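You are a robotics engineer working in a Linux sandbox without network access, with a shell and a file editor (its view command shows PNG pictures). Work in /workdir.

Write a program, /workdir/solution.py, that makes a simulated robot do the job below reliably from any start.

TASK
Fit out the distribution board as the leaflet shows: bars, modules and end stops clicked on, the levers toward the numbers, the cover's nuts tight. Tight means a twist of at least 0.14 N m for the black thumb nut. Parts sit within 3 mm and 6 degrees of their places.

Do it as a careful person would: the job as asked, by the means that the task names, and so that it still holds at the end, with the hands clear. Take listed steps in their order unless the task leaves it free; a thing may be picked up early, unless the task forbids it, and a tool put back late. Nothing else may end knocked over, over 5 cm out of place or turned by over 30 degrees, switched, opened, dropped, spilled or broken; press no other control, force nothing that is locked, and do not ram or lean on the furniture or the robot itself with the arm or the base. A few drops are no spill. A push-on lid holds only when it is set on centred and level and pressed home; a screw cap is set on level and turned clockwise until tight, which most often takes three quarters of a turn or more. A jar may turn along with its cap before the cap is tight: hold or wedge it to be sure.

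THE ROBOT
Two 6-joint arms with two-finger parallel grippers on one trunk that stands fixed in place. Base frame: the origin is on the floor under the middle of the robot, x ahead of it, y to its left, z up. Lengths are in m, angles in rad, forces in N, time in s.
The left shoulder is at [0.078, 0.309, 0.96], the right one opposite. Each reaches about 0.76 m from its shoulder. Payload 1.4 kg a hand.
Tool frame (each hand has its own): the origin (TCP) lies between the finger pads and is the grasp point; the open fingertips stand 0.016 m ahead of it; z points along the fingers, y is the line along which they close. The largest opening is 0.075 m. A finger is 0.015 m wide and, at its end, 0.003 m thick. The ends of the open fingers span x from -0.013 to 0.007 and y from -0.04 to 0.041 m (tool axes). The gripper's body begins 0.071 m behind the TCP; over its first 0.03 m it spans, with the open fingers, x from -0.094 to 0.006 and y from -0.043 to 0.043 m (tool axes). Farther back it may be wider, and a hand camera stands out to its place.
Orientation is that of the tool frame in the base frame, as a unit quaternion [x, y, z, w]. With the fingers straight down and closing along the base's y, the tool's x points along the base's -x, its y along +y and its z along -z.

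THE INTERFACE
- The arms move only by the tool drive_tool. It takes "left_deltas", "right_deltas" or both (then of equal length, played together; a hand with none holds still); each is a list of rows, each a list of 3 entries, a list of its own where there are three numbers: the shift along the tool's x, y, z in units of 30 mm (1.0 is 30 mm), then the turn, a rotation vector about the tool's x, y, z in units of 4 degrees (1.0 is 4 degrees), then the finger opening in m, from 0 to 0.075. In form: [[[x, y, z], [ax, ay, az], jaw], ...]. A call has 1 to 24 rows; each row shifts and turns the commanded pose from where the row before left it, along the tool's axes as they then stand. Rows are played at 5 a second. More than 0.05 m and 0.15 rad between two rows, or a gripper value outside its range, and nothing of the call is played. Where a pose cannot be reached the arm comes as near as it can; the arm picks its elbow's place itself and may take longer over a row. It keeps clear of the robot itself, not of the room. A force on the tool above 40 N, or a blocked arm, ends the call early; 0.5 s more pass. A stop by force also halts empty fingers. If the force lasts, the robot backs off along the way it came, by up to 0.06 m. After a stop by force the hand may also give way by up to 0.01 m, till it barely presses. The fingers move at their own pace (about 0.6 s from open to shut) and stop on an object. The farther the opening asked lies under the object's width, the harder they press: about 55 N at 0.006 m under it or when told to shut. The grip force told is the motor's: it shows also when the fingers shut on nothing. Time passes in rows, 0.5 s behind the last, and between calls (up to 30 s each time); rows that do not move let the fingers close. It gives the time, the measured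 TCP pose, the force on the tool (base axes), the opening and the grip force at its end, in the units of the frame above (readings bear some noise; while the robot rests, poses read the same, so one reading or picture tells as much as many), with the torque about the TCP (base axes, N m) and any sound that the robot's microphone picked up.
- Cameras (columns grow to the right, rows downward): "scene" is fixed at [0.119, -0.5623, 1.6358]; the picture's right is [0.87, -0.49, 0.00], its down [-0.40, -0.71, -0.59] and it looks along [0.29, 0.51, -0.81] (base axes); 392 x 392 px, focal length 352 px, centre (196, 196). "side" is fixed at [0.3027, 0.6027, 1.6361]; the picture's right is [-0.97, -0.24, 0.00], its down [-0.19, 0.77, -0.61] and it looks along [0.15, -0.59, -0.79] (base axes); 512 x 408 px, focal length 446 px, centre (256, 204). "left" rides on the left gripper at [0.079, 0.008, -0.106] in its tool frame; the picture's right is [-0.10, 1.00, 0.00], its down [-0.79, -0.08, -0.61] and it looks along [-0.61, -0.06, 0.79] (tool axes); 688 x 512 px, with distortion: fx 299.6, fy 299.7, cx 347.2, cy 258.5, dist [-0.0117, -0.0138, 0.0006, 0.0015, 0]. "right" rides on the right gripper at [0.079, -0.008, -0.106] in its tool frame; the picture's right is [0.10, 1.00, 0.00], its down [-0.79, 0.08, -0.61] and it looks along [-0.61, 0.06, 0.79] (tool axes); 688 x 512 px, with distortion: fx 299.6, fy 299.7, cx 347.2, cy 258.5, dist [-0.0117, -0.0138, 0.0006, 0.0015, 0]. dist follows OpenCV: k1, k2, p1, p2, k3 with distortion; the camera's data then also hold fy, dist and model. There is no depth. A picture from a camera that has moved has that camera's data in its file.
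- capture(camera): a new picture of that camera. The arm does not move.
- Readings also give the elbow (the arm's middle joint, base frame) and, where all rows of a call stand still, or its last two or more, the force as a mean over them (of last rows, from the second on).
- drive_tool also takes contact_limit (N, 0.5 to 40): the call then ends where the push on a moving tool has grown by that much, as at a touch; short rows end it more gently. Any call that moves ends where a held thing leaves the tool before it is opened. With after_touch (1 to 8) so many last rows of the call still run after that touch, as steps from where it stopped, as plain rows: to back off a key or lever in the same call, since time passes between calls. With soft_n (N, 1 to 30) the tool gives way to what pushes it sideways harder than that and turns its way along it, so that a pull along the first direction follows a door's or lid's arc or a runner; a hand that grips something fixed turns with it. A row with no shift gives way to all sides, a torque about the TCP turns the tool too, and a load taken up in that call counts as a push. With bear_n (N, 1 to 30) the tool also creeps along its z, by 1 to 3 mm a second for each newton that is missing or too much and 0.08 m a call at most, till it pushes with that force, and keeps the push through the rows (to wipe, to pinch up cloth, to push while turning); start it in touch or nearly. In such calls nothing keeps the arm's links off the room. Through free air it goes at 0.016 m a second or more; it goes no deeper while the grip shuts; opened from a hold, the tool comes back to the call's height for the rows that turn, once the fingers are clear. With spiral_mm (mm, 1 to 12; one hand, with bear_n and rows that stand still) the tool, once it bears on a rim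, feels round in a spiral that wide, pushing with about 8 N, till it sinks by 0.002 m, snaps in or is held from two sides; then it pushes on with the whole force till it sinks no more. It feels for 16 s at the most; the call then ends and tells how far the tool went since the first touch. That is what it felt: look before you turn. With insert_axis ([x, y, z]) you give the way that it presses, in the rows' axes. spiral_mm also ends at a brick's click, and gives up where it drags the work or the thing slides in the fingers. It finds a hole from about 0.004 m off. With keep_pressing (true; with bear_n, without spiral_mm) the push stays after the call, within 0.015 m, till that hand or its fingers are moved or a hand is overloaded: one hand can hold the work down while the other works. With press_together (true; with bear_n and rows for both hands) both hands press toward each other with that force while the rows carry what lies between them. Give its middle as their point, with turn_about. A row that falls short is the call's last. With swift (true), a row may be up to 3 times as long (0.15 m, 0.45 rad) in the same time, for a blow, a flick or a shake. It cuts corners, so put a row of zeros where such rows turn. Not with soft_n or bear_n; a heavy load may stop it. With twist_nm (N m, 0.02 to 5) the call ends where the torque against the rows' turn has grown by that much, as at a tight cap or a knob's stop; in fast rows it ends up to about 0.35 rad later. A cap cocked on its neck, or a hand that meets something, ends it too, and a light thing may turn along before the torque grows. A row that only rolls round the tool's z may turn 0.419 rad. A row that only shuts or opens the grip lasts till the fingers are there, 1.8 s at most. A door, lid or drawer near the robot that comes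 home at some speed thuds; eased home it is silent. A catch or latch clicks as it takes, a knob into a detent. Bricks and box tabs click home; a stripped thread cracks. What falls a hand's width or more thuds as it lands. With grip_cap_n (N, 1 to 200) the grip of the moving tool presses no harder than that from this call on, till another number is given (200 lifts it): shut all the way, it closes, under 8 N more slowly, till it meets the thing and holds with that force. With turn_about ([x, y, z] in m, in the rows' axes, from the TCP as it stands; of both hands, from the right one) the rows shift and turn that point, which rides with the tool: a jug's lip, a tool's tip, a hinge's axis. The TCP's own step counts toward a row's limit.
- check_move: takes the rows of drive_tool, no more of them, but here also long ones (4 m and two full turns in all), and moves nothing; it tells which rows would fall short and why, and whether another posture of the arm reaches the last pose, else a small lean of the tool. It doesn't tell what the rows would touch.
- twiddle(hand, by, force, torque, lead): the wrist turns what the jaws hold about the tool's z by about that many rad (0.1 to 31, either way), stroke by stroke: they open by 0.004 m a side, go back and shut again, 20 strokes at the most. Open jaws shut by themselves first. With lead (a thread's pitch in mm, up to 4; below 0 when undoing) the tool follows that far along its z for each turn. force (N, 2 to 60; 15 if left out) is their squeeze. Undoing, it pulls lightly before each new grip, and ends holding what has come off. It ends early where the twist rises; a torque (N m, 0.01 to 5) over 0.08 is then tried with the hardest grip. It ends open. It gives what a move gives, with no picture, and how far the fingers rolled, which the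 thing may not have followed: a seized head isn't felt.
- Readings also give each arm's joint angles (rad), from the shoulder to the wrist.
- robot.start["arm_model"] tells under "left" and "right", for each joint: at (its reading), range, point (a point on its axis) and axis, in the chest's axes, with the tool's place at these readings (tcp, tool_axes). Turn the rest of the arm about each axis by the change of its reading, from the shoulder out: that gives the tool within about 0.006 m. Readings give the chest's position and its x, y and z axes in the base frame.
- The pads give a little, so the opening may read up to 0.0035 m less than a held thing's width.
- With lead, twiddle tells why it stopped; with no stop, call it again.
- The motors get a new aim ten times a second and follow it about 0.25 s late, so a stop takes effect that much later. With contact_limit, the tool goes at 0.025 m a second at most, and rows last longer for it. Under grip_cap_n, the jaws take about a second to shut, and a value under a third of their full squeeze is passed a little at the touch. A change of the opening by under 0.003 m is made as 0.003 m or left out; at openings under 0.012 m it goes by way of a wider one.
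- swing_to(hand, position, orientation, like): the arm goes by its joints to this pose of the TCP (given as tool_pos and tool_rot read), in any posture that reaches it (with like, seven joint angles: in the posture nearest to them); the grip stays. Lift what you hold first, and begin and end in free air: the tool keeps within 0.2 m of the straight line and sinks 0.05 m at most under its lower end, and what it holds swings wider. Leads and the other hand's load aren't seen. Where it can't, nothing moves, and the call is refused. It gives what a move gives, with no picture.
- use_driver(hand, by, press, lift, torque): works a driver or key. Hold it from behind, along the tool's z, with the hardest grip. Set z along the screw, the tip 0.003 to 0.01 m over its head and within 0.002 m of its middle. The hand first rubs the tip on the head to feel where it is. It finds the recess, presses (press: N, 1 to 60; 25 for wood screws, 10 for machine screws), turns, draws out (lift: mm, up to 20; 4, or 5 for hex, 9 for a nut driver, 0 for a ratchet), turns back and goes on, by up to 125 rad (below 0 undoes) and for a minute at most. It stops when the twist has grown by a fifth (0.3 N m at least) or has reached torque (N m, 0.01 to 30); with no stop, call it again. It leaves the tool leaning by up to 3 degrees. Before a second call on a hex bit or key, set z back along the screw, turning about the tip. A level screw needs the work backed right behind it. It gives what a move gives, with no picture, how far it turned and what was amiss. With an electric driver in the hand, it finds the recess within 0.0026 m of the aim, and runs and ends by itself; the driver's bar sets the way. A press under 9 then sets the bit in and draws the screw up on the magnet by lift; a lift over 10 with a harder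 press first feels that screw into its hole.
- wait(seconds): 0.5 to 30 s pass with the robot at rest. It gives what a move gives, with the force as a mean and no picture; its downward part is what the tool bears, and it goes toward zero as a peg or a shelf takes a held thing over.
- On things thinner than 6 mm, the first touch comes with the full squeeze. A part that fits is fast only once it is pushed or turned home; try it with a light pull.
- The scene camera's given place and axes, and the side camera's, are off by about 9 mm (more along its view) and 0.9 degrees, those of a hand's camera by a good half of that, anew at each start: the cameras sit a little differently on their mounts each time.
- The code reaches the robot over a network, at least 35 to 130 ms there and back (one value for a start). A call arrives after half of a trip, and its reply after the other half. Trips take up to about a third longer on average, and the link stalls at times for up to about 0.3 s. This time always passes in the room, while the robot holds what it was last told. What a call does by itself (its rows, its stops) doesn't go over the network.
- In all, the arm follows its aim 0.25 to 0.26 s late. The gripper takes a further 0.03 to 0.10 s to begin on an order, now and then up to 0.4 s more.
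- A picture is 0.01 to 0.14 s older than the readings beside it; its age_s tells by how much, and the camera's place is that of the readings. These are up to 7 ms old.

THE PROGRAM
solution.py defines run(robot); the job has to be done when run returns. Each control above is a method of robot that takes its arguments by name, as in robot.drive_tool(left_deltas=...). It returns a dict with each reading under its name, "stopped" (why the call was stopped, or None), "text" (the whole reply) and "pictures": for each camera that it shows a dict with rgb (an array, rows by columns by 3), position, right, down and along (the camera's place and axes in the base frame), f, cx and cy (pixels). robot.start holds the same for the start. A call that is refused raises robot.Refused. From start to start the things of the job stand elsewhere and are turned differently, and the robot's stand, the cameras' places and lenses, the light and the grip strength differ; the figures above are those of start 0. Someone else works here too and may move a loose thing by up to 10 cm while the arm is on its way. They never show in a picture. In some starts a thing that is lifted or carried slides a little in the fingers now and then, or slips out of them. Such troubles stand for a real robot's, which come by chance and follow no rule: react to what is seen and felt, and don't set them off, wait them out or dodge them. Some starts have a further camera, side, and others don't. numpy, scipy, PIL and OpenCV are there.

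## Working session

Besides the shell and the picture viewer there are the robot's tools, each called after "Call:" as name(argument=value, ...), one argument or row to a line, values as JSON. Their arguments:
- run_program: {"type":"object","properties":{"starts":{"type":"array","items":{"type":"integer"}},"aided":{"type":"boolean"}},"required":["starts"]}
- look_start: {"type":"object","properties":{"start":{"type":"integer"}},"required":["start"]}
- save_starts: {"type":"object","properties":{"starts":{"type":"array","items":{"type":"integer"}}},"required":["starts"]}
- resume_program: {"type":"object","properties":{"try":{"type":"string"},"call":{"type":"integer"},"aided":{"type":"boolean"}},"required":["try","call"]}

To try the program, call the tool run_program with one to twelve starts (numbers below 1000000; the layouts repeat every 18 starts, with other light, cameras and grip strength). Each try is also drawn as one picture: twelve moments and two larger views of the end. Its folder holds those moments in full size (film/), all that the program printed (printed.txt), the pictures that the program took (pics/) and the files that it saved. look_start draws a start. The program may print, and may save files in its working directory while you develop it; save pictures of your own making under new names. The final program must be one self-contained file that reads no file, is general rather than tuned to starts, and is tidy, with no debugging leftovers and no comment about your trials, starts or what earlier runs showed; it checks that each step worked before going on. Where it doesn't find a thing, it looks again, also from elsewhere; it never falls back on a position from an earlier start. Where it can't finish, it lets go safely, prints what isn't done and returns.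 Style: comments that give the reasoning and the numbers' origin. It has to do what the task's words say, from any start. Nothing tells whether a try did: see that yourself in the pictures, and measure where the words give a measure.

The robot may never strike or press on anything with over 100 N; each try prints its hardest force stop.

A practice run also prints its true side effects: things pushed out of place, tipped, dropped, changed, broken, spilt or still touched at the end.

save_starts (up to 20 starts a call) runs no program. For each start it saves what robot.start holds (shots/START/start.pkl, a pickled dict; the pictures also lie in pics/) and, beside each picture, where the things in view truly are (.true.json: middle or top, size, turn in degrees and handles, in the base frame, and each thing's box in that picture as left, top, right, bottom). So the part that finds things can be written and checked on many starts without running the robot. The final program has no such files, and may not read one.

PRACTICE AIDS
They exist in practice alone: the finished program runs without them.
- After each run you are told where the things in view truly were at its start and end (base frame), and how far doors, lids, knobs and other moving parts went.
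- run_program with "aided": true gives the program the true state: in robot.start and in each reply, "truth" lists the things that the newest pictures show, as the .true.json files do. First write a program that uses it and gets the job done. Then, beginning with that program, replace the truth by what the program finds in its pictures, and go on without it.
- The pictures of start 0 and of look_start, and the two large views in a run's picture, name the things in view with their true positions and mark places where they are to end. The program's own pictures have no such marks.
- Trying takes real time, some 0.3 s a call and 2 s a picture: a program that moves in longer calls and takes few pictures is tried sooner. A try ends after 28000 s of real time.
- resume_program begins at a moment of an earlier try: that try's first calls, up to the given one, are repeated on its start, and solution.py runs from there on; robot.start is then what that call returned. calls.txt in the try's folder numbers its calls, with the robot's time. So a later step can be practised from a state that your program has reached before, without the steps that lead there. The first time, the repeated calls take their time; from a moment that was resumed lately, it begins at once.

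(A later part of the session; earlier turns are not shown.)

```bash
cd /workdir; cat src/f_calibration.py src/g_arm.py src/h_things.py
```

```text
# ---------------------------------------------------------------------------
# Where the hands truly are. The motors' readings are off by degrees, so a
# Kalman filter learns each arm's errors, and the board's place, from pictures.
# ---------------------------------------------------------------------------
class Calibration:
    # For each arm: joint zeros (6), sag of three joints under the hand's weight (3), the twist of the shoulder (6)
    # and of the tool (6), and a remainder (6) that holds only near the posture in which it was seen.
    ARM_SPREAD = np.concatenate([[0.035] * 6, [0.04, 0.06, 0.08], [4 * MM] * 3, [0.012] * 3, [1.5 * MM] * 3, [0.01] * 3,
                                 [0.7 * MM] * 3, [0.003] * 3])
    PART = {1: slice(3, 30), -1: slice(30, 57)}
    REMAINDER_REACH = 0.5  # rad of joint travel over which the remainder fades

    def __init__(self):
        # The state begins with the board's x, y and heading: somewhere in front of the robot, facing it.
        self.x = np.concatenate([[0.5], np.zeros(56)])
        self.P = np.diag(np.concatenate([[0.08, 0.15, 0.2], self.ARM_SPREAD, self.ARM_SPREAD]) ** 2)
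        self.first_x, self.first_P = self.x.copy(), self.P.copy()
        self.seen_at = {1: np.zeros(6), -1: np.zeros(6)}

    def board(self):
        return pose((self.x[0], self.x[1], TABLE_Z), rz(self.x[2]))

    def zeros(self, side):
        """The usual gap between the motors' readings and the true angles: zeros, and sag at a middling reach."""
        x = self.x[self.PART[side]]
        return x[:6] + np.concatenate([[0], x[6:9] * (0.4, 0.25, 0.03), [0, 0]])

    def fading(self, side, q):
        return math.exp(-0.5 * (norm(q - self.seen_at[side]) / self.REMAINDER_REACH) ** 2)

    def tool(self, side, q, x=None):
        """The true pose of the tool at these motor angles."""
        x = self.x[self.PART[side]] if x is None else x
        T, points, axes = chain(side, q)
        levers = np.cross(axes[1:4], apply(T, (-0.04, 0, -0.11)) - points[1:4]) @ -Z
        T = forward(side, q + x[:6] + np.concatenate([[0], x[6:9] * levers, [0, 0]]))
        T = twisted(T, x[9:15], shoulder(side)) @ pose(x[15:18], rot(x[18:21]))
        return twisted(T, x[21:] * self.fading(side, q))

    def rough_motors(self, side, T):
        """Motor angles and room for a stack of true poses, good to a few millimetres."""
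        stand = twisted(np.eye(4), self.x[self.PART[side]][9:15], shoulder(side))
        return inverse(side, inv(stand) @ T, self.zeros(side))

    def motors(self, side, T):
        """The motor angles that put the tool truly there, and the room left to the limits."""
        aim = T
        for _ in range(4):
            q, room = self.rough_motors(side, aim)
            miss = T @ inv(self.tool(side, q))
            if room < -0.1 or norm(apply(miss, T[:3, 3]) - T[:3, 3]) < 0.02 * MM:
                break
            aim = miss @ aim
        return q, room

    def move_to(self, side, q):
        """Let the remainder fade before a picture from a new posture is used."""
        keep, last = self.fading(side, q), np.arange(57)[self.PART[side]][21:]
        self.x[last] *= keep
        self.P[last] *= keep
        self.P[:, last] *= keep
        self.P[last, last] += (1 - keep ** 2) * self.ARM_SPREAD[21:] ** 2 + (0.1 * self.ARM_SPREAD[21:]) ** 2
        self.seen_at[side] = q

    def sensitivity(self, side, q, pivot):
        """How the hand twists about the pivot with each unknown."""
        x = self.x[self.PART[side]]
        T = self.tool(side, q)
        H = np.zeros((6, 57))
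        H[:, self.PART[side]] = np.array([twist_between(T, self.tool(side, q, x + 1e-6 * e)) for e in np.eye(27)]).T / 1e-6
        H[:3] -= skew(pivot - T[:3, 3]) @ H[3:]
        return H

    def board_sensitivity(self, pivot):
        H = np.zeros((6, 57))
        H[0, 0] = H[1, 1] = H[5, 2] = 1
        H[:3, 2] = cross(Z, pivot - self.board()[:3, 3])
        return H

    def learn(self, H, prior, twist, covariance):
        """Take over what a fit found, which began from the prior H P H' plus the doubt about the thing itself."""
        gain = self.P @ H.T @ np.linalg.inv(prior)
        self.x += gain @ twist
        self.P -= gain @ (prior - covariance) @ gain.T
        self.P = (self.P + self.P.T) / 2

    def refit(self, sightings):
        """Begin afresh from sightings of the board: (side, motor angles, its pose in the tool frame, covariance).

        While the errors are still degrees, the filter's straight-line updates mislead it; solving for all at once does not.
        """
        remainders = np.r_[24:30, 51:57]
        self.x[remainders] = 0
        for _ in range(4):
            A = np.linalg.inv(self.first_P)
            b = A @ (self.first_x - self.x)
            pivot = self.board()[:3, 3]
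            for side, q, seen, covariance in sightings:
                self.seen_at[side] = q
                H = self.board_sensitivity(pivot) - self.sensitivity(side, q, pivot)
                local = H[:, remainders]
                W = np.linalg.inv(covariance + local @ self.first_P[np.ix_(remainders, remainders)] @ local.T)
                H[:, remainders] = 0
                miss = twist_between(self.board(), self.tool(side, q) @ seen)
                A, b = A + H.T @ W @ H, b + H.T @ W @ miss
            self.P = np.linalg.inv(A)
            self.x += self.P @ b

    def fix_board(self):
        """From now on places count from where the board is believed to stand; the doubt passes to the arms."""
        self.P -= self.P[:, :3] @ np.linalg.solve(self.P[:3, :3], self.P[:3])


# ---------------------------------------------------------------------------
# Moving an arm
# ---------------------------------------------------------------------------
ROW_SHIFT, ROW_TURN, ROWS_PER_CALL = 0.045, 0.135, 24  # a tenth under the limits of a row
WIDE_OPEN = 0.075
STIFFNESS = np.array([80.0, 80, 80, 10, 10, 10])  # N m/rad; fits the force readings against command minus angle


class Trouble(Exception):
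    """A step did not go as planned; the caller looks again and retries."""


def camera_pose(picture):
    U, _, V = np.linalg.svd(np.column_stack([picture["right"], picture["down"], picture["along"]]))
    return pose(picture["position"], U @ V)


class Lag:
    """How far the joints stop short of their commands, learnt at each move by a Kalman filter.

    The lag is a bias from the weight (6), friction against the way each joint turns (6), and a wander of the
    commanded point by about a millimetre that fades within some rows (3).
    """

    WANDER = 1.3 * MM

    def __init__(self, side):
        self.side = side
        self.x = np.array([0, -5, 0, 0, 0, 0, 2.5, 15.5, 9, 9, 7, 5, 0, 0, 0]) * 1e-3
        self.P = np.diag(np.concatenate([np.array([1.5, 5, 5, 4, 2, 2]) * 1e-3, 0.3 * self.x[6:12], [self.WANDER] * 3]) ** 2)

    def effects(self, q, way):
        J = jacobian(self.side, q)
        return np.hstack([np.eye(6), np.diag(way), np.linalg.solve(J.T @ J + 1e-4 * np.eye(6), J.T)[:, :3]])

    def command(self, q, step):
        """The command that ends a step at q. A joint that hardly turns is left in the middle of its friction."""
        return q + self.effects(q, np.clip(step / 2e-3, -1, 1)) @ self.x

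    def fade(self, rows, travel):
        keep = 0.9 ** (rows + 1)
        self.x[12:] *= keep
        self.P[12:] *= keep
        self.P[:, 12:] *= keep
        self.P[12:, 12:] += np.eye(3) * (1 - keep ** 2) * self.WANDER ** 2
        self.P[:6, :6] += np.diag(np.array([1, 25, 25, 16, 4, 1]) * 1e-6 * (0.01 + min(travel, 1.0)))

    def learn(self, q, command, step, last_step):
        """Only joints that turned, or that stick beyond their friction, tell anything; a brisk stop tells less."""
        off = command - self.command(q, np.zeros(6))
        use = (step * np.sign(off) > 2.5e-3) | (np.abs(off) > self.x[6:12])
        H = self.effects(q, np.sign(off))[use]
        S = H @ self.P @ H.T + np.diag(2e-3 ** 2 + (0.15 * last_step[use]) ** 2)
        miss = (command - q)[use] - H @ self.x
        if miss @ np.linalg.solve(S, miss) < 60:  # else something was in the way
            gain = self.P @ H.T @ np.linalg.inv(S)
            self.x += gain @ miss
            self.P -= gain @ H @ self.P


class Arm:
    def __init__(self, robot, name, calibration):
        self.robot, self.name, self.calibration = robot, name, calibration
        self.side = 1 if name == "left" else -1
        self.read(robot.start)
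        self.mount = inv(forward(self.side, self.q)) @ camera_pose(robot.start["pictures"][name])
        self.aim = forward(self.side, self.q)  # the commanded pose, which the rows start from
        self.jaw = WIDE_OPEN
        self.held, self.grip, self.holding = None, None, 0.0  # the thing in the hand, its pose in the tool frame, its width
        self.command = self.q.copy()
        self.lag = Lag(self.side)
        self.other = None

    def read(self, reply):
        """The joint angles are told to about 1 mrad and the TCP to 0.1 mm: use both."""
        T = pose(reply[self.name + "_tool_pos"], Rotation.from_quat(reply[self.name + "_tool_rot"]).as_matrix())
        q = np.delete(reply[self.name + "_joint angles"], 2)
        weight = np.array([10.0, 10, 10, 1, 1, 1])
        J = jacobian(self.side, q) * weight[:, None]
        miss = twist_between(forward(self.side, q), T) * weight
        self.q = q + np.linalg.solve(J.T @ J + 0.3 * np.eye(6), J.T @ miss)
        self.width = reply[self.name + "_gripper_width"]
        self.force = np.array(reply[self.name + "_contact_force"])
        self.torque = np.array(reply[self.name + "_ft_torque"])

    def tool(self):
        return self.calibration.tool(self.side, self.q)

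    def bodies(self, T=None, jaw=None):
        """The hand and what it holds, with the tool at T."""
        T = self.tool() if T is None else T
        held = [Body(self.held.shape, T @ self.grip)] if self.held else []
        return hand_at(self.side, T, self.width if jaw is None else jaw) + held

    def set_jaw(self, opening, **options):
        self.jaw = min(opening, WIDE_OPEN)
        return play({self: [self.command]}, **options)

    def rows(self, commands, jaw):
        rows = []
        for q in commands:
            T = forward(self.side, q)
            step = inv(self.aim) @ T
            rows.append([(step[:3, 3] / 0.03).tolist(), (rotvec(step[:3, :3]) / (4 * DEG)).tolist(), float(jaw)])
            self.aim, self.command = T, q
        return rows

    def lead(self, path):
        """Commands that make the joints themselves follow a path of angles."""
        return [self.lag.command(q, q - before) for before, q in zip([self.q] + path, path)]

    def follow(self, path, free=True, **options):
        """Go along a path. Only a move that ends in free air tells the lag."""
        before = self.q
        self.lag.fade(len(path) - 1, np.abs(path[-1] - before).max())
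        reply = play({self: self.lead(path)}, **options)
        if free and not reply["stopped"]:
            self.lag.learn(self.q, self.command, self.q - before, path[-1] - ([before] + path)[-2])
        return reply

    def push(self, force, point):
        """How much farther to command each joint so that the tool, held up at a point, pushes with this force."""
        J = jacobian(self.side, self.q + self.calibration.zeros(self.side))
        return J.T @ np.concatenate([force, cross(point - self.tool()[:3, 3], force)]) / STIFFNESS

    def motors(self, T):
        q, room = self.calibration.motors(self.side, T)
        if room < 0.005:
            raise Trouble("the %s arm cannot reach there" % self.name)
        return q

    def line(self, T, step, start=None):
        """Joint angles along the straight line from where the tool is to the pose T, a step (m) apart."""
        start = self.tool() if start is None else start
        way = twist_between(start, T)
        count = max(1, math.ceil(max(norm(way[:3]), 0.2 * norm(way[3:])) / step))
        return [self.motors(blend(start, T, (k + 1) / count)) for k in range(count)]

    def nudge(self, T, point, height=0.3):
        """Joint angles a small step nearer to T. The place of one point of the tool counts most, and the sticky
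        second and fifth joints are spared where the others can do it with a slight tilt."""
        tool = self.tool()
        J = jacobian(self.side, self.q + self.calibration.zeros(self.side))
        J[:3] -= skew(tool[:3, :3] @ point) @ J[3:]
        want = np.concatenate([apply(T, point) - apply(tool, point), twist_between(tool, T)[3:]])
        weight = np.array([1, 1, height, 0.05, 0.05, 0.05]) ** 2
        return self.q + np.linalg.solve(J.T * weight @ J + np.diag([0, 0.15, 0.02, 0, 0.045, 0]) ** 2, J.T * weight @ want)

    def settle(self, T, tolerance, point=PAD, tries=5, height=0.3):
        """Nudge until a point of the tool is within the tolerance of its goal; a miss in height counts only in part."""
        for attempt in range(tries + 1):
            tool = self.tool()
            miss = max(norm((apply(T, point) - apply(tool, point)) * (1, 1, height)), 0.04 * norm(twist_between(tool, T)[3:]))
            if DEBUG > 1: print('   settle', (apply(tool, point) - apply(T, point)) / MM, miss / MM)
            if miss < tolerance or attempt == tries:
                return miss
            self.follow(self.line(T, 5 * MM) if miss > 4 * MM else [self.nudge(T, point, height)])

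    def within_limits(self, commands):
        """The commands with further ones between them where a step would be too long for a row."""
        result, last, T = [], self.command, self.aim
        for q in commands:
            q = np.clip(q, np.maximum(LOWEST, (-9, -9, FOREARM_BEND + 0.03, -9, -9, -9)) + 0.005, HIGHEST - 0.005)
            count = 1
            while True:
                between = last + np.outer(np.arange(1, count + 1) / count, q - last)
                stack = [T] + list(forward(self.side, between))
                steps = np.array([twist_between(a, b) for a, b in zip(stack, stack[1:])])
                if np.linalg.norm(steps[:, :3], axis=1).max() < ROW_SHIFT and np.linalg.norm(steps[:, 3:], axis=1).max() < ROW_TURN:
                    break
                count += 1
            result += list(between)
            last, T = q, stack[-1]
        return result

    def picture(self):
        return self.robot.capture(camera=self.name)["pictures"][self.name]


def play(commands, **options):
    """Send lists of joint commands, one for each row, to one arm or both at once; gives the last reply."""
    commands = {arm: arm.within_limits(qs) for arm, qs in commands.items()}
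    length = max(len(qs) for qs in commands.values())
    calls = -(-length // ROWS_PER_CALL)
    for k in range(calls):
        part = range(k * length // calls, (k + 1) * length // calls)
        rows = {arm.name + "_deltas": arm.rows([qs[min(i, len(qs) - 1)] for i in part], arm.jaw)
                for arm, qs in commands.items()}
        arm = next(iter(commands))
        reply = arm.robot.drive_tool(**rows, **options)
        arm.read(reply)
        arm.other.read(reply)
        if reply["stopped"]:
            break
    return reply


# ---------------------------------------------------------------------------
# Kinds of things, and finding them on the table
# ---------------------------------------------------------------------------
HALF_TURN = pose(R=rz(math.pi))
UPRIGHT, ON_FLANK, ON_FACE = [np.eye(3)], [rx(90 * DEG), rx(-90 * DEG)], [ry(90 * DEG), ry(-90 * DEG)]


class Kind:
    """A shape, how many there are, the ways in which it comes to lie, and the turns that leave it the same."""

    def __init__(self, name, count, shape, rests, same=()):
        self.name, self.count, self.shape = name, count, shape
        self.same = [np.eye(4)] + list(same)
        self.rests = [self.resting(R) for R in rests]

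    def resting(self, R):
        """Its pose when it lies in this way on the plane z = 0, with its middle over the origin."""
        middle = R @ self.shape.middle
        return pose((-middle[0], -middle[1], -(self.shape.corners @ R[2]).min()), R)


BASE_KIND = Kind("base", 1, BASE, UPRIGHT)
KINDS = {kind.name: kind for kind in (
    [Kind("cover", 1, COVER, UPRIGHT, [HALF_TURN])]
    + [Kind(band + " breaker", BANDS[2:].count(band), make_module(18, band), UPRIGHT + ON_FLANK)
       for band in ("yellow", "blue", "red", "green")]
    + [Kind(band + " bar", 1, make_bar(band), UPRIGHT + ON_FACE[:1], [HALF_TURN]) for band in ("blue", "green")]
    + [Kind("main switch", 1, make_module(36, "red"), UPRIGHT + ON_FLANK),
       Kind("leakage breaker", 1, make_module(36, "black"), UPRIGHT + ON_FLANK),
       Kind("blank module", 1, make_module(18, None), UPRIGHT + ON_FLANK[:1], [HALF_TURN]),
       Kind("busbar", 1, BUSBAR, UPRIGHT + ON_FACE[:1], [HALF_TURN]),
       Kind("end stop", 2, STOP, UPRIGHT + ON_FLANK[:1], [HALF_TURN]),
       Kind("cable entry", 2, ENTRY, UPRIGHT + ON_FACE[:1], [HALF_TURN]),
       Kind("thumb nut", 2, NUT, UPRIGHT)])}


class Thing(Body):
    def __init__(self, kind, T):
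        super().__init__(kind.shape, T)
        self.kind = kind
        self.fitted = False
        self.flat = True  # it lies on the bare table, which tells its height and tilt


def look_alikes(thing):
    """Other kinds and poses that would fill nearly the same outline."""
    shape = thing.shape
    if shape is BUSBAR:  # its pins repeat every 18 mm
        return [(thing.kind, thing.T @ pose((0, y * MM, 0))) for y in (-18, 18)]
    if shape.high[2] > 0.072:  # a module with a lever: the other way round, or with another colour
        return [(kind, thing.T @ turn) for kind in KINDS.values() for turn in (np.eye(4), HALF_TURN)
                if np.allclose(kind.shape.high, shape.high) and (kind is not thing.kind or turn is HALF_TURN)]
    return []


def footprint(body):
    return cv2.convexHull(apply(body.T, body.shape.corners)[:, :2].astype(np.float32))[:, 0]


def overlap(a, b):
    """The share of the smaller footprint that lies in the other."""
    a, b = footprint(a) / MM, footprint(b) / MM
    return cv2.intersectConvexConvex(a, b)[0] / min(cv2.contourArea(a), cv2.contourArea(b))


class TableMap:
    """The colours that some views show at each place and height over the table, on a grid in the frame T.

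    What the hands and the known bodies hide or explain is left out. Beside the table all counts as bare.
    """

    CELL, BORDER = 2 * MM, 30

    def __init__(self, views, T, low, high, known=()):
        self.views, self.T, self.low, self.layers = views, T, np.array(low) - self.BORDER * self.CELL, {}
        high = np.array(high) + self.BORDER * self.CELL
        self.places = np.moveaxis(np.mgrid[self.low[0]:high[0]:self.CELL, self.low[1]:high[1]:self.CELL], 0, -1)
        self.beside = np.pad(np.zeros(np.array(self.places.shape[:2]) - 2 * self.BORDER, bool), self.BORDER, constant_values=True)
        self.free = [self.uncovered(view, known) for view in views]

    def uncovered(self, view, known):
        coarse = np.mgrid[2:view.size[1]:6, 2:view.size[0]:6][::-1]
        eye, rays = view.T[:3, 3], view.rays(coarse.reshape(2, -1).T)
        owner = cast(view.hand + list(known), eye, rays, shifted(TABLE, -9 * Z))[3]
        # The floor would pass for a dark thing, so beyond the table's edge only plain white counts.
        cell = (apply(inv(self.T), eye + rays * cast([], eye, rays, TABLE)[0][:, None])[:, :2] - self.low) / self.CELL
        on_table = ((cell > self.BORDER) & (cell < np.array(self.beside.shape) - self.BORDER)).all(1)
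        free = (owner < 0) & (on_table | (colour_chances(view)[WHITE, coarse[1], coarse[0]].ravel() > 235))
        free = cv2.erode(free.reshape(coarse.shape[1:]).astype(np.uint8), np.ones((2, 2), np.uint8))
        return cv2.resize(free, tuple(view.size.tolist()), interpolation=cv2.INTER_NEAREST)

    def layer(self, level, family):
        """The mean chance (0 to 255) of a family at a height of so many cells. Wood counts if any view shows it."""
        if (level, family) not in self.layers:
            shape = self.places.shape[:2]
            # Every fourth cell is projected and the rest filled in between.
            P = apply(self.T, np.insert(self.places[::4, ::4] + 1.5 * self.CELL, 2, level * self.CELL, axis=2))
            total, weights = np.zeros(shape, np.float32), np.full(shape, 1e-3, np.float32)
            for view, free in zip(self.views, self.free):
                ray = P - view.T[:3, 3]
                reach = np.linalg.norm(ray, axis=2)
                # Near and steep views are sharper and less often blocked.
                weight = (ray[..., 2] / reach) ** 2 * (0.3 / reach) * (ray @ view.T[:3, 2] > 0.5 * reach)
                fine = cv2.resize(np.dstack([view.project(P), weight]).astype(np.float32), None, fx=4, fy=4)[:shape[0], :shape[1]]
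                uv = np.ascontiguousarray(fine[..., :2])
                weight = fine[..., 2] * cv2.remap(free, uv, None, cv2.INTER_NEAREST)
                seen = cv2.remap(colour_chances(view)[family], uv, None, cv2.INTER_LINEAR)
                total = np.maximum(total, seen * (weight > 0.05)) if family == WOOD else total + seen * weight
                weights += weight
            total = np.where(self.beside | (weights < 0.05), 200, total) if family == WOOD else total / weights
            self.layers[level, family] = total.astype(np.uint8)
        return self.layers[level, family]

    def candidates(self, kind, rest, count, taken=(), angles=None):
        """The likeliest poses of a thing that lies in a given way: its top's colours, with wood all round."""
        body = Body(kind.shape, rest)
        corners = apply(rest, kind.shape.corners)
        half = corners.max(0)[:2]
        step = max(1.5 * MM, math.sqrt(4 * half[0] * half[1] / 400))
        xs, ys = (np.arange(-(h // step + 0.5), h // step + 1) * step for h in half + 5 * MM)
        xy = np.stack(np.meshgrid(xs, ys), -1).reshape(-1, 2)
        eye = 20 * Z
        rays = np.column_stack([xy, np.zeros(len(xy))]) - eye
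        rays /= np.linalg.norm(rays, axis=1, keepdims=True)
        dist, paint, _, owner = cast([body], eye, rays, np.eye(4))
        level = np.round((eye[2] + dist * rays[:, 2]) / self.CELL).astype(int)
        family = FAMILY[paint]
        gap = kind.shape.depth(apply(inv(rest), np.column_stack([xy, np.full(len(xy), corners[:, 2].mean())])))
        use = np.where(owner == 0, True, gap > 2.5 * MM)
        xy, level, family = xy[use], level[use], family[use]
        # Few heights, and at most 40 samples of a family, keep the search quick.
        for value in np.unique(level):
            if (level == value).sum() < 4:
                family[level == value] = -1
        rng = np.random.default_rng(0)
        groups = [rng.permutation(np.nonzero(family == f)[0]) for f in np.unique(family[family >= 0])]
        weights = np.array([len(group) ** 0.3 for group in groups])
        groups = [group[:40] for group in groups]

        # Only places near enough of its most telling colour, and outside the things found so far, are tried.
        key = max(set(family) - {WOOD, -1}, key=lambda f: (f > BLACK and f != BRASS, (family == f).sum()))
        mine = np.nonzero(family == key)[0]
        near = int(np.linalg.norm(xy[mine], axis=1).min() / self.CELL) + 3
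        likely = cv2.blur(self.layer(int(np.median(level[mine])), key), (3, 3)) > 60
        likely = cv2.dilate(likely.astype(np.uint8), np.ones((2 * near + 1,) * 2, np.uint8))
        likely[self.beside] = 0
        for thing in taken:
            outline = footprint(Body(thing.shape, inv(self.T) @ thing.T))
            cv2.fillConvexPoly(likely, ((outline - self.low) / self.CELL).astype(np.int32)[:, ::-1], 0)
        stride = 1 if kind.shape.radius < 0.025 else 2 if kind.shape.radius < 0.1 else 3
        cells = np.argwhere(likely[::stride, ::stride]) * stride
        if angles is None:
            whole = 2 * math.pi / (len(kind.same) if rest[2, 2] > 0.9 else 1)
            angles = np.arange(0, whole, min(15 * DEG, 6 * MM / norm(half))) if kind.shape is not NUT else np.zeros(1)
        columns = likely.shape[1]
        flat, scores = cells @ (columns, 1), np.ones((len(angles), len(cells)), np.float32)
        for angle, score in zip(angles, scores):
            shifts = np.round(xy @ rz(angle)[:2, :2].T / self.CELL).astype(int) @ (columns, 1)
            # A product over the families: each of them has to be there.
            for group, weight in zip(groups, weights / weights.sum()):
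                total = sum(self.layer(level[i], family[i]).take(flat + shifts[i], mode="clip").astype(np.uint16) for i in group)
                score *= (0.02 + total / (255 * len(group))) ** weight
        found = []
        for _ in range(count if len(cells) else 0):
            here = np.linalg.norm(cells - cells[scores.max(0).argmax()], axis=1) * self.CELL < max(0.02, half.min())
            local, best = scores[:, here], scores.max()
            # A nearly square thing may suit a place at several angles.
            for _ in range(3):
                a, k = np.unravel_index(local.argmax(), local.shape)
                if local[a, k] > max(0.25, 0.88 * best):
                    found.append((local[a, k], self.T @ pose((*self.places[tuple(cells[here][k])], 0), rz(angles[a])) @ rest))
                local[np.cos(angles - angles[a]) > 0.6] = 0
            scores[:, here] = 0
        return found
```

```bash
cd /workdir; cat src/i_scene.py src/j_routes.py src/k_grasps.py
```

```text
# ---------------------------------------------------------------------------
# What is known of the scene, and how pictures improve it
# ---------------------------------------------------------------------------
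def calibrate_camera(arm, shots):
    """Where the camera truly sits on the hand, from the outlines of the fingers at some openings."""
    along, pivot = arm.mount[:3, 2], arm.mount[:3, 3]
    doubt = spread(4.5, 0.4)
    doubt[:3, :3] += np.outer(along, along) * (6 * MM) ** 2
    backdrop, T = pose((0, 0, 0.6), DOWN), arm.mount
    for _ in range(2):
        T, covariance, scores = pose(T[:3, 3], arm.mount[:3, :3]), doubt, []
        for picture, jaw in shots:
            found = fit(View(picture, T), fingers_at(FINGERS, np.eye(4), jaw), [Body(PALMS[arm.side], np.eye(4))],
                        backdrop, pivot, covariance + spread(0.1, 0.01))
            T, covariance = inv(found.move) @ T, found.covariance
            scores.append(found.score)
    if np.median(scores) < 0.5:
        raise Trouble("the %s camera does not show its fingers clearly" % arm.name)
    arm.mount = T


def pose_doubt(thing, shift, turn):
    """The covariance of a loose thing's pose, from so many mm and degrees in the ways in which it is free."""
    return spread((shift, shift, 0.01), (0.01, 0.01, turn)) if thing.flat else spread(shift, 1.5 * turn)


class Scene:
    def __init__(self, calibration, arms):
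        self.calibration, self.arms = calibration, arms
        self.base = Thing(BASE_KIND, calibration.board())
        self.fixtures = []  # the busbar's stand and the leaflet
        self.table_low, self.table_high = np.array([-0.3, -0.6]), np.array([0.38, 0.6])  # in the board's frame
        self.things = []

    def view(self, arm, picture=None):
        """A new picture of a hand's camera."""
        view = View(picture or arm.picture(), None)
        view.arm, view.q, view.jaw = arm, arm.q, arm.width
        view.other_q, view.other_jaw = arm.other.q, arm.other.width
        self.place_camera(view)
        return view

    def place_camera(self, view):
        arm = view.arm
        tool, other = self.calibration.tool(arm.side, view.q), self.calibration.tool(-arm.side, view.other_q)
        view.T = tool @ arm.mount
        view.hand = (fingers_at(FINGER_MASKS, tool, view.jaw) + fingers_at(FINGER_MASKS, other, view.other_jaw)
                     + [Body(PALMS[arm.side], tool), Body(PALMS[-arm.side], other)])

    def board_parts(self):
        return [self.base] + [thing for thing in self.things if thing.fitted]

    def follow_board(self):
        move = self.calibration.board() @ inv(self.base.T)
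        for thing in self.board_parts():
            thing.T = move @ thing.T

    def anchor(self, view):
        """Learn the arm's errors and the board's place from the base and the parts fitted to it."""
        calibration, pivot = self.calibration, self.base.T[:3, 3]
        calibration.move_to(view.arm.side, view.q)
        self.place_camera(view)
        H = calibration.board_sensitivity(pivot) - calibration.sensitivity(view.arm.side, view.q, pivot)
        prior = H @ calibration.P @ H.T + spread(0.1, 0.02)
        found = fit(view, self.board_parts(), [t for t in self.things if not t.fitted], TABLE, pivot, prior, True)
        if found.score > 0.45 and found.count > 60:
            calibration.learn(H, prior, found.twist, found.covariance)
            self.follow_board()
            self.place_camera(view)
        return found

    def sight_base(self, view, guesses, doubt):
        """The best fit of the base from some guesses of its pose, as a sighting for the calibration; or None."""
        fits = [(fit(view, [Body(BASE, T)], [], TABLE, T[:3, 3], spread(20, 5), True, search=doubt), T) for T in guesses]
        fits = [(found.score, found, T) for found, T in fits if found.count > 120 and found.score > 0.52]
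        if fits:
            _, found, T = max(fits, key=lambda entry: entry[0])
            return view.arm.side, view.q, view.arm.mount @ inv(view.T) @ found.move @ T, found.covariance
        return None

    def calibrate(self, views):
        """Find the base in the survey's views, and from that the errors of both arms."""
        sightings = {}
        for view in views:
            self.place_camera(view)
            if any(seen.arm is view.arm for seen in sightings):
                # The slots in the rail repeat every 18 mm, so a fit can catch one slot off.
                guesses = [self.base.T @ pose((0, dy * MM, 0)) for dy in (0, 18, -18)]
            else:
                table = TableMap([view], TABLE, (0.3, -0.45), (0.75, 0.45))
                guesses = [T for _, T in table.candidates(BASE_KIND, BASE_KIND.rests[0], 4, angles=np.arange(-24, 25, 3) * DEG)]
            sighting = self.sight_base(view, guesses, spread((8, 8, 10), 1.5))
            if sighting:
                sightings[view] = sighting
                self.calibration.refit(sightings.values())
                self.follow_board()
        if len({view.arm for view in sightings}) < 2:
            raise Trouble("the base is not seen by both hands")
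        for view in views:
            self.place_camera(view)
        again = [self.sight_base(view, [self.base.T], spread(3, 0.5)) for view in views]
        self.calibration.refit([sighting for sighting in again if sighting])
        self.follow_board()
        self.calibration.fix_board()

    def others(self, thing):
        return [other for other in [self.base] + self.fixtures + self.things if other is not thing]

    def best_views(self, views, thing, count):
        """The views that show a thing largest and least hidden."""
        others, ranked = self.others(thing), []
        points = apply(thing.T, thing.shape.points[::max(1, len(thing.shape.points) // 25)])
        for view in views:
            rays = points - view.T[:3, 3]
            reach = np.linalg.norm(rays, axis=1)
            rays /= reach[:, None]
            shown = view.inside(view.project(points), 6) & (rays @ view.T[:3, 2] > 0.4)
            if shown.mean() > 0.5:
                shown &= cast(others + view.hand, view.T[:3, 3], rays, TABLE)[0] > reach - 3 * MM
                ranked.append((shown.mean() ** 2 / reach.mean(), view))
        return [view for worth, view in sorted(ranked, key=lambda entry: -entry[0])[:count] if worth > 0.4]

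    def try_pose(self, views, kind, T, flat=True):
        """Refine a guess in the best views. Gives the thing and a score: edges plus colours, 2 at the most."""
        thing = Thing(kind, T)
        thing.flat = flat
        views, others = self.best_views(views, thing, 3), self.others(None)
        doubt, scores = pose_doubt(thing, 4, min(8.0, 0.35 / kind.shape.radius)), [(0.0, 1e-3)]
        for view in views + views[:1] * (not flat):
            pivot = thing.middle()
            prior = doubt + spread(1.2, 0.3)
            found = fit(view, [thing], others, TABLE, pivot, prior)
            colours, shown = colour_match(view, Body(kind.shape, found.move @ thing.T), others)
            scores.append((found.score + colours, shown + 0.05))
            if found.score > 0.4:
                gain = doubt @ np.linalg.inv(prior)
                thing.T = twisted(thing.T, gain @ found.twist, pivot)
                doubt = doubt - gain @ (prior - found.covariance) @ gain.T + pose_doubt(thing, 0.5, 0.5)
        scores, weights = np.transpose(scores)
        return thing, float(scores @ weights / weights.sum())

    def try_propped(self, views, thing):
        """A thing that lies on the base or the stand is higher than on the table, and may lean: try some ways."""
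        long_axis = thing.T[:3, np.argmax(thing.shape.high - thing.shape.low)]
        tried = []
        for lean in (0, 25, -25):
            T = twisted(thing.T, np.concatenate([3 * MM * Z, long_axis * lean * DEG]), thing.middle())
            while clearance([Body(thing.shape, T)], [self.base] + self.fixtures[:1]) < -2 * MM:
                T = shifted(T, 2 * MM * Z)
            tried.append(self.try_pose(views, thing.kind, T, False))
        return max(tried, key=lambda entry: entry[1])

    def missing(self, kind):
        return kind.count - sum(thing.kind is kind for thing in self.things)

    def search(self, views, kinds, rests=slice(None), in_base=False, enough=1.2):
        """Add the missing things of some kinds. Kinds that look alike compete for each place."""
        if not any(self.missing(kind) for kind in kinds):
            return
        taken, tried = self.things + self.fixtures[1:] + [self.base] * (not in_base), []
        table = TableMap(views, self.base.T, self.table_low, self.table_high, taken)
        for kind in kinds:
            for rest in kind.rests[rests] if self.missing(kind) else ():
                guesses = table.candidates(kind, rest, self.missing(kind) + 2, taken)
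                for score, T in guesses:
                    if score > 0.55 * guesses[0][0]:
                        tried.append(self.try_pose(views, kind, T))
                        if clearance(tried[-1][:1], [self.base] + self.fixtures[:1]) < -1 * MM and in_base:
                            tried[-1] = self.try_propped(views, tried[-1][0])
                        if DEBUG: print(kind.name, int(round(rest[2,1]+2*rest[2,0])), '%.2f %.2f' % (score, tried[-1][1]), tried[-1][0].middle(), tried[-1][0].T[2,:3])
        for thing, score in sorted(tried, key=lambda entry: -entry[1]):
            if score > enough and self.missing(thing.kind) and all(overlap(thing, other) < 0.3 for other in self.things):
                self.things.append(thing)
                thing.score = score
                self.reconsider(views, thing)

    def agreement(self, views, body, others):
        """How well edges and colours agree with a body that is already in place, 2 at the most."""
        scores = [fit(view, [body], others, TABLE, body.middle(), spread(1.0, 0.5)).score + colour_match(view, body, others)[0]
                  for view in views]
        return sum(scores) / max(len(scores), 1)

    def reconsider(self, views, thing):
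        """Change a thing for a look-alike that suits the views better. Gives whether it changed."""
        views, others = self.best_views(views, thing, 6), self.others(thing)
        best, change = self.agreement(views, thing, others) + 0.03, None
        for kind, T in look_alikes(thing):
            if kind is thing.kind or self.missing(kind) or any(t.kind is kind and not t.fitted for t in self.things):
                score = self.agreement(views, Body(kind.shape, T), others)
                if score > best:
                    best, change = score, (kind, T)
        if change:
            if DEBUG: print('   reconsidered', thing.kind.name, change[0].name, best)
            kind, thing.T = change
            if kind is not thing.kind and not self.missing(kind):
                twin = next(t for t in self.things if t.kind is kind and not t.fitted)
                twin.kind, twin.shape = thing.kind, thing.shape
            thing.kind, thing.shape = kind, kind.shape
        return bool(change)

    def find_fixtures(self, views):
        """The table's edges, the leaflet behind the board, and the stand in front of it."""
        table = TableMap(views, self.base.T, self.table_low, self.table_high)
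        wood = table.layer(0, WOOD) > 210
        xs, ys = table.places[:, 0, 0], table.places[0, :, 1]
        rows, columns = xs[wood.mean(1) > 0.2], ys[wood.mean(0) > 0.15]
        self.table_low, self.table_high = np.array([rows[0], columns[0]]), np.array([rows[-1], columns[-1]])
        # The leaflet is 0.4 m wide and leans back by 20 degrees from a line 0.3 m behind the board's middle.
        bare = np.convolve(wood[(xs > 0.31) & (xs < 0.34)].mean(0), np.ones(int(0.4 / table.CELL)), "same")
        y = ys[np.where(np.abs(ys) < 0.1, bare, np.inf).argmin()] / MM
        leaflet = Shape([Solid([(x, y + dy, z) for x, z in ((297, 0), (405, 310), (480, 0)) for dy in (-220, 220)], "unknown")], 8)
        stand = Body(REST, self.base.T @ pose((-0.135, 0, 0)))
        for view in self.best_views(views, stand, 2):
            found = fit(view, [stand], [self.base], TABLE, stand.middle(), spread((3, 3, 0.3), (0.1, 0.1, 2)))
            if found.score > 0.4:
                stand.T = found.move @ stand.T
        self.fixtures = [stand, Body(leaflet, self.base.T)]

    def find_things(self, views):
        """Look for all that is missing, first in the ways in which each thing usually lies."""
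        breakers = [KINDS[band + " breaker"] for band in ("yellow", "blue", "red", "green")]
        self.search(views, [KINDS["cover"]])
        self.search(views, breakers, slice(1))
        self.search(views, [KINDS["busbar"]], in_base=True, enough=1.0)
        for names in (("blue bar", "green bar"), ("main switch", "leakage breaker", "blank module"),
                      ("end stop", "cable entry", "thumb nut")):
            self.search(views, [KINDS[name] for name in names])
        self.search(views, list(KINDS.values()), enough=1.0)

    def locate(self, view, thing, shift=3.0, turn=4.0):
        """Measure a loose thing anew; it may be so many mm and degrees from where it is believed. Gives its score."""
        calibration, pivot, others = self.calibration, thing.middle(), self.others(thing)
        H = -calibration.sensitivity(view.arm.side, view.q, pivot)
        doubt = pose_doubt(thing, shift, turn)
        prior = H @ calibration.P @ H.T + doubt + spread(0.1, 0.05)
        found = fit(view, [thing], others, TABLE, pivot, prior)
        colours, shown = colour_match(view, Body(thing.shape, found.move @ thing.T), others)
        if found.score > 0.4 and found.score + colours > 0.9:
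            calibration.learn(H, prior, found.twist, found.covariance)
            thing.T = twisted(thing.T, doubt @ np.linalg.solve(prior, found.twist), pivot)
            self.follow_board()
            self.place_camera(view)
        if DEBUG: print('   locate', thing.kind.name, 'edges %.2f/%d colours %.2f shown %.2f' % (found.score, found.count, colours, shown), found.twist[:3] / MM, found.twist[3:] / DEG)
        return found.score + colours

    def locate_held(self, view, shift=2.5, turn=4.0):
        """Measure how the thing sits in the hand. The flat jaws leave it little freedom but to slide and swivel."""
        arm = view.arm
        thing, tool = arm.held, self.calibration.tool(arm.side, view.q)
        thing.T = tool @ arm.grip
        pivot, others = thing.middle(), self.others(thing)
        axes = np.kron(np.eye(2), tool[:3, :3])
        prior = axes @ spread((shift, 0.5, shift), (0.35 * turn, turn, 0.35 * turn)) @ axes.T
        found = fit(view, [thing], others, TABLE, pivot, moved_covariance(prior, apply(tool, PAD), pivot))
        colours, shown = colour_match(view, Body(thing.shape, found.move @ thing.T), others)
        if found.score > 0.4:
            # Only its apparent size tells its distance, and bevelled edges make that 0.3 mm unsure. So a change of
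            # distance is believed as far as the thing is seen to have slid across the picture too.
            ray, twist = pivot - view.T[:3, 3], found.twist.copy()
            along = (twist[:3] @ unit(ray)) * unit(ray)
            unsure, slid = 0.3 * MM * norm(ray) / thing.shape.radius, norm(twist[:3] - along) + 0.3 * MM
            twist[:3] -= along * unsure ** 2 / (unsure ** 2 + slid ** 2)
            thing.T = twisted(thing.T, twist, pivot)
            arm.grip = inv(tool) @ thing.T
            if DEBUG: print('   held', thing.kind.name, 'edges %.2f/%d colours %.2f shown %.2f' % (found.score, found.count, colours, shown), twist[:3] @ tool[:3, :3] / MM, twist[3:] @ tool[:3, :3] / DEG, 'along %.1f' % (along @ unit(ray) / MM))
        return found.score + colours


# ---------------------------------------------------------------------------
# Getting from one pose to another without touching anything
# ---------------------------------------------------------------------------
def height_of(bodies):
    """How far the lowest corner of some bodies is above the table."""
    return min((body.shape.corners @ body.T[2, :3]).min() + body.T[2, 3] for body in bodies) - TABLE_Z


def gap(bodies, obstacles, enough=0.03):
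    return min(height_of(bodies), clearance(bodies, obstacles, enough))


def raised(arm, T, height):
    """The pose from which hand and load clear a height: straight up, and drawn in where the arm is too short."""
    T = shifted(T, max(0.0, height - height_of(arm.bodies(T))) * Z)
    inward = unit((shoulder(arm.side) - T[:3, 3]) * (1, 1, 0))
    for pull in (0, 0.005, 0.01, 0.02, 0.04, 0.07, -0.02, -0.05):
        if arm.calibration.motors(arm.side, shifted(T, pull * inward))[1] > 0.03:
            return shifted(T, pull * inward)
    raise Trouble("the %s arm cannot rise there" % arm.name)


def swing(arm, a, b):
    """Joint angles on the way from a to b, a row apart, beginning and ending gently."""
    stack = forward(arm.side, a + np.outer(np.linspace(0, 1, 9), b - a))
    steps = np.array([twist_between(p, q) for p, q in zip(stack, stack[1:])])
    rows = 8 * max(np.linalg.norm(steps[:, :3], axis=1).max() / ROW_SHIFT, np.linalg.norm(steps[:, 3:], axis=1).max() / ROW_TURN)
    pace = np.concatenate([[0.5], np.ones(max(0, math.ceil(rows - 0.9))), [0.5]])
    return list(a + np.outer(np.cumsum(pace) / pace.sum(), b - a))


def route(arm, goal, obstacles, margin=0.012):
    """Joint angles for a way to the pose: directly if that is free, else up, across and down."""
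    start, jaw = arm.tool(), max(arm.width, arm.jaw)
    ends = min(gap(arm.bodies(T, jaw), obstacles, margin) for T in (start, goal))

    def free(path, least):
        between = [q for a, b in zip(path, path[1:]) for q in ((a + b) / 2, b)]
        return all(gap(arm.bodies(arm.calibration.tool(arm.side, q), jaw), obstacles, margin) >= least for q in between)

    path = swing(arm, arm.q, arm.motors(goal))
    if free([arm.q] + path, margin if len(path) > 2 else min(margin, max(ends - 1 * MM, 2 * MM))):
        return path
    for height in (0.05, 0.1, 0.13, 0.17, 0.22):
        try:
            over_start, over_goal = raised(arm, start, height), raised(arm, goal, height)
            up, down = arm.line(over_start, 0.02), arm.line(goal, 0.02, over_goal)
            across = swing(arm, up[-1], arm.motors(over_goal))
        except Trouble:
            continue
        if free(up[-1:] + across, margin) and free(up, min(margin, ends) - 2 * MM) and free(down, min(margin, ends) - 2 * MM):
            return up + across + down
    raise Trouble("no free way for the %s arm" % arm.name)


# ---------------------------------------------------------------------------
# Ways to hold each kind of thing
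# ---------------------------------------------------------------------------
def grips_of(kind):
    """Pairs of faces to grip: the axis across them, their distance, and where the pads may go, with a cost (mm)."""
    half = kind.shape.high[1] / MM
    if kind.shape.high[2] > 0.065:  # a module: by its nose, by a shoulder, or by its flanks
        offsets = (-3, 0, 3) if half < 10 else (-9, 0, 9)
        return [(X, 45, [((0, y, 58), abs(y) * 0.01) for y in offsets]),
                (Z, 46, [((x, y, 23), 0.3) for x in (-36, 36) for y in offsets[::2]]),
                (Y, 2 * half, [((x, 0, z), 0.2) for x, z in ((0, 55), (-28, 33), (28, 33))])]
    if kind.shape is STOP:
        return [(X, 48, [((0, y, z), y * y * 0.01) for y in (-5, -3, 0, 3, 5) for z in (22, 30)]),
                (Z, 35, [((0, y, 22.5), 0.2 + y * y * 0.01) for y in (-5, -3, 3, 5)]), (Y, 10, [((0, 0, 28), 0.1)])]
    if kind.shape is ENTRY:
        return [(X, 14, [((0, y, 14), abs(y) * 0.02) for y in (-7, 0, 7)]), (Y, 32, [((0, 0, 14), 0.3)]), (Z, 22, [((0, 0, 11), 0.3)])]
    if kind.shape is NUT:
        return [(rz(a * DEG) @ X, 22, [((0, 0, 10), 0.0)]) for a in range(0, 180, 15)]
    if kind.shape is BUSBAR:
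        return [(X, 6, [((0, y, 18), abs(y) * 0.01) for y in (-40, 0, 40)]),
                (Y, 17.6, [((x, y, z), 0.4 + abs(y) * 0.01) for x in (-5, 5) for y in (-40, 0, 40) for z in (19.5, 21.5)]),
                (Z, 20.4, [((x, y, 10.2), 0.4) for x in (-5, 5) for y in (-40, -35, 0, 35, 40)]),
                (Z, 12.4, [((x, y, 6.2), 0.5) for x in (-5, 5) for y in (-58, -22, -18, 18, 22, 58)])]
    if kind.shape is COVER:
        return [(X, 6.2, [((x, y, z), abs(y) * 0.02 + (z - 53) * 0.05) for x in (-56.3, 56.3) for y in (-15, 0, 15) for z in (53, 56)])]
    return [(X, 12, [((0, y, z), abs(y) * 0.01 + (z - 11) * 0.03) for y in (-24, -12, 0, 12, 24) for z in (11, 14)]),
            (Z, 21, [((x, y, 10.5), 0.1) for x in (-3, 3) for y in (-30, 0, 30)])]


class Grasps:
    """All grasps of a kind, as poses of the tool in the thing's frame: the hand swivels about the jaws' axis."""

    known = {}

    def __init__(self, kind):
        found, thing = [], [Body(kind.shape, np.eye(4))]
        for axis, width, places in grips_of(kind):
            first = -Z if abs(axis[2]) < 0.5 else -Y
            for angle in np.arange(-170, 181, 10) * DEG:
                along = rot(axis * angle) @ first
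                for place, cost in places if along[2] < 0.5 else ():
                    for y in (axis, -axis):
                        T = pose(np.array(place) * MM, frame(y, along)) @ pose(-PAD)
                        if clearance(hand_at(1, T, (width + 5) * MM), thing, 3 * MM) > 2 * MM:
                            found.append((T, width * MM, cost))
        self.T, self.width, self.cost = map(np.array, zip(*found))

    @classmethod
    def of(cls, kind):
        key = tuple(kind.shape.high[:2]) + (kind.shape.high[2] > 0.065,)
        if key not in cls.known:
            cls.known[key] = cls(kind)
        return cls.known[key]
```

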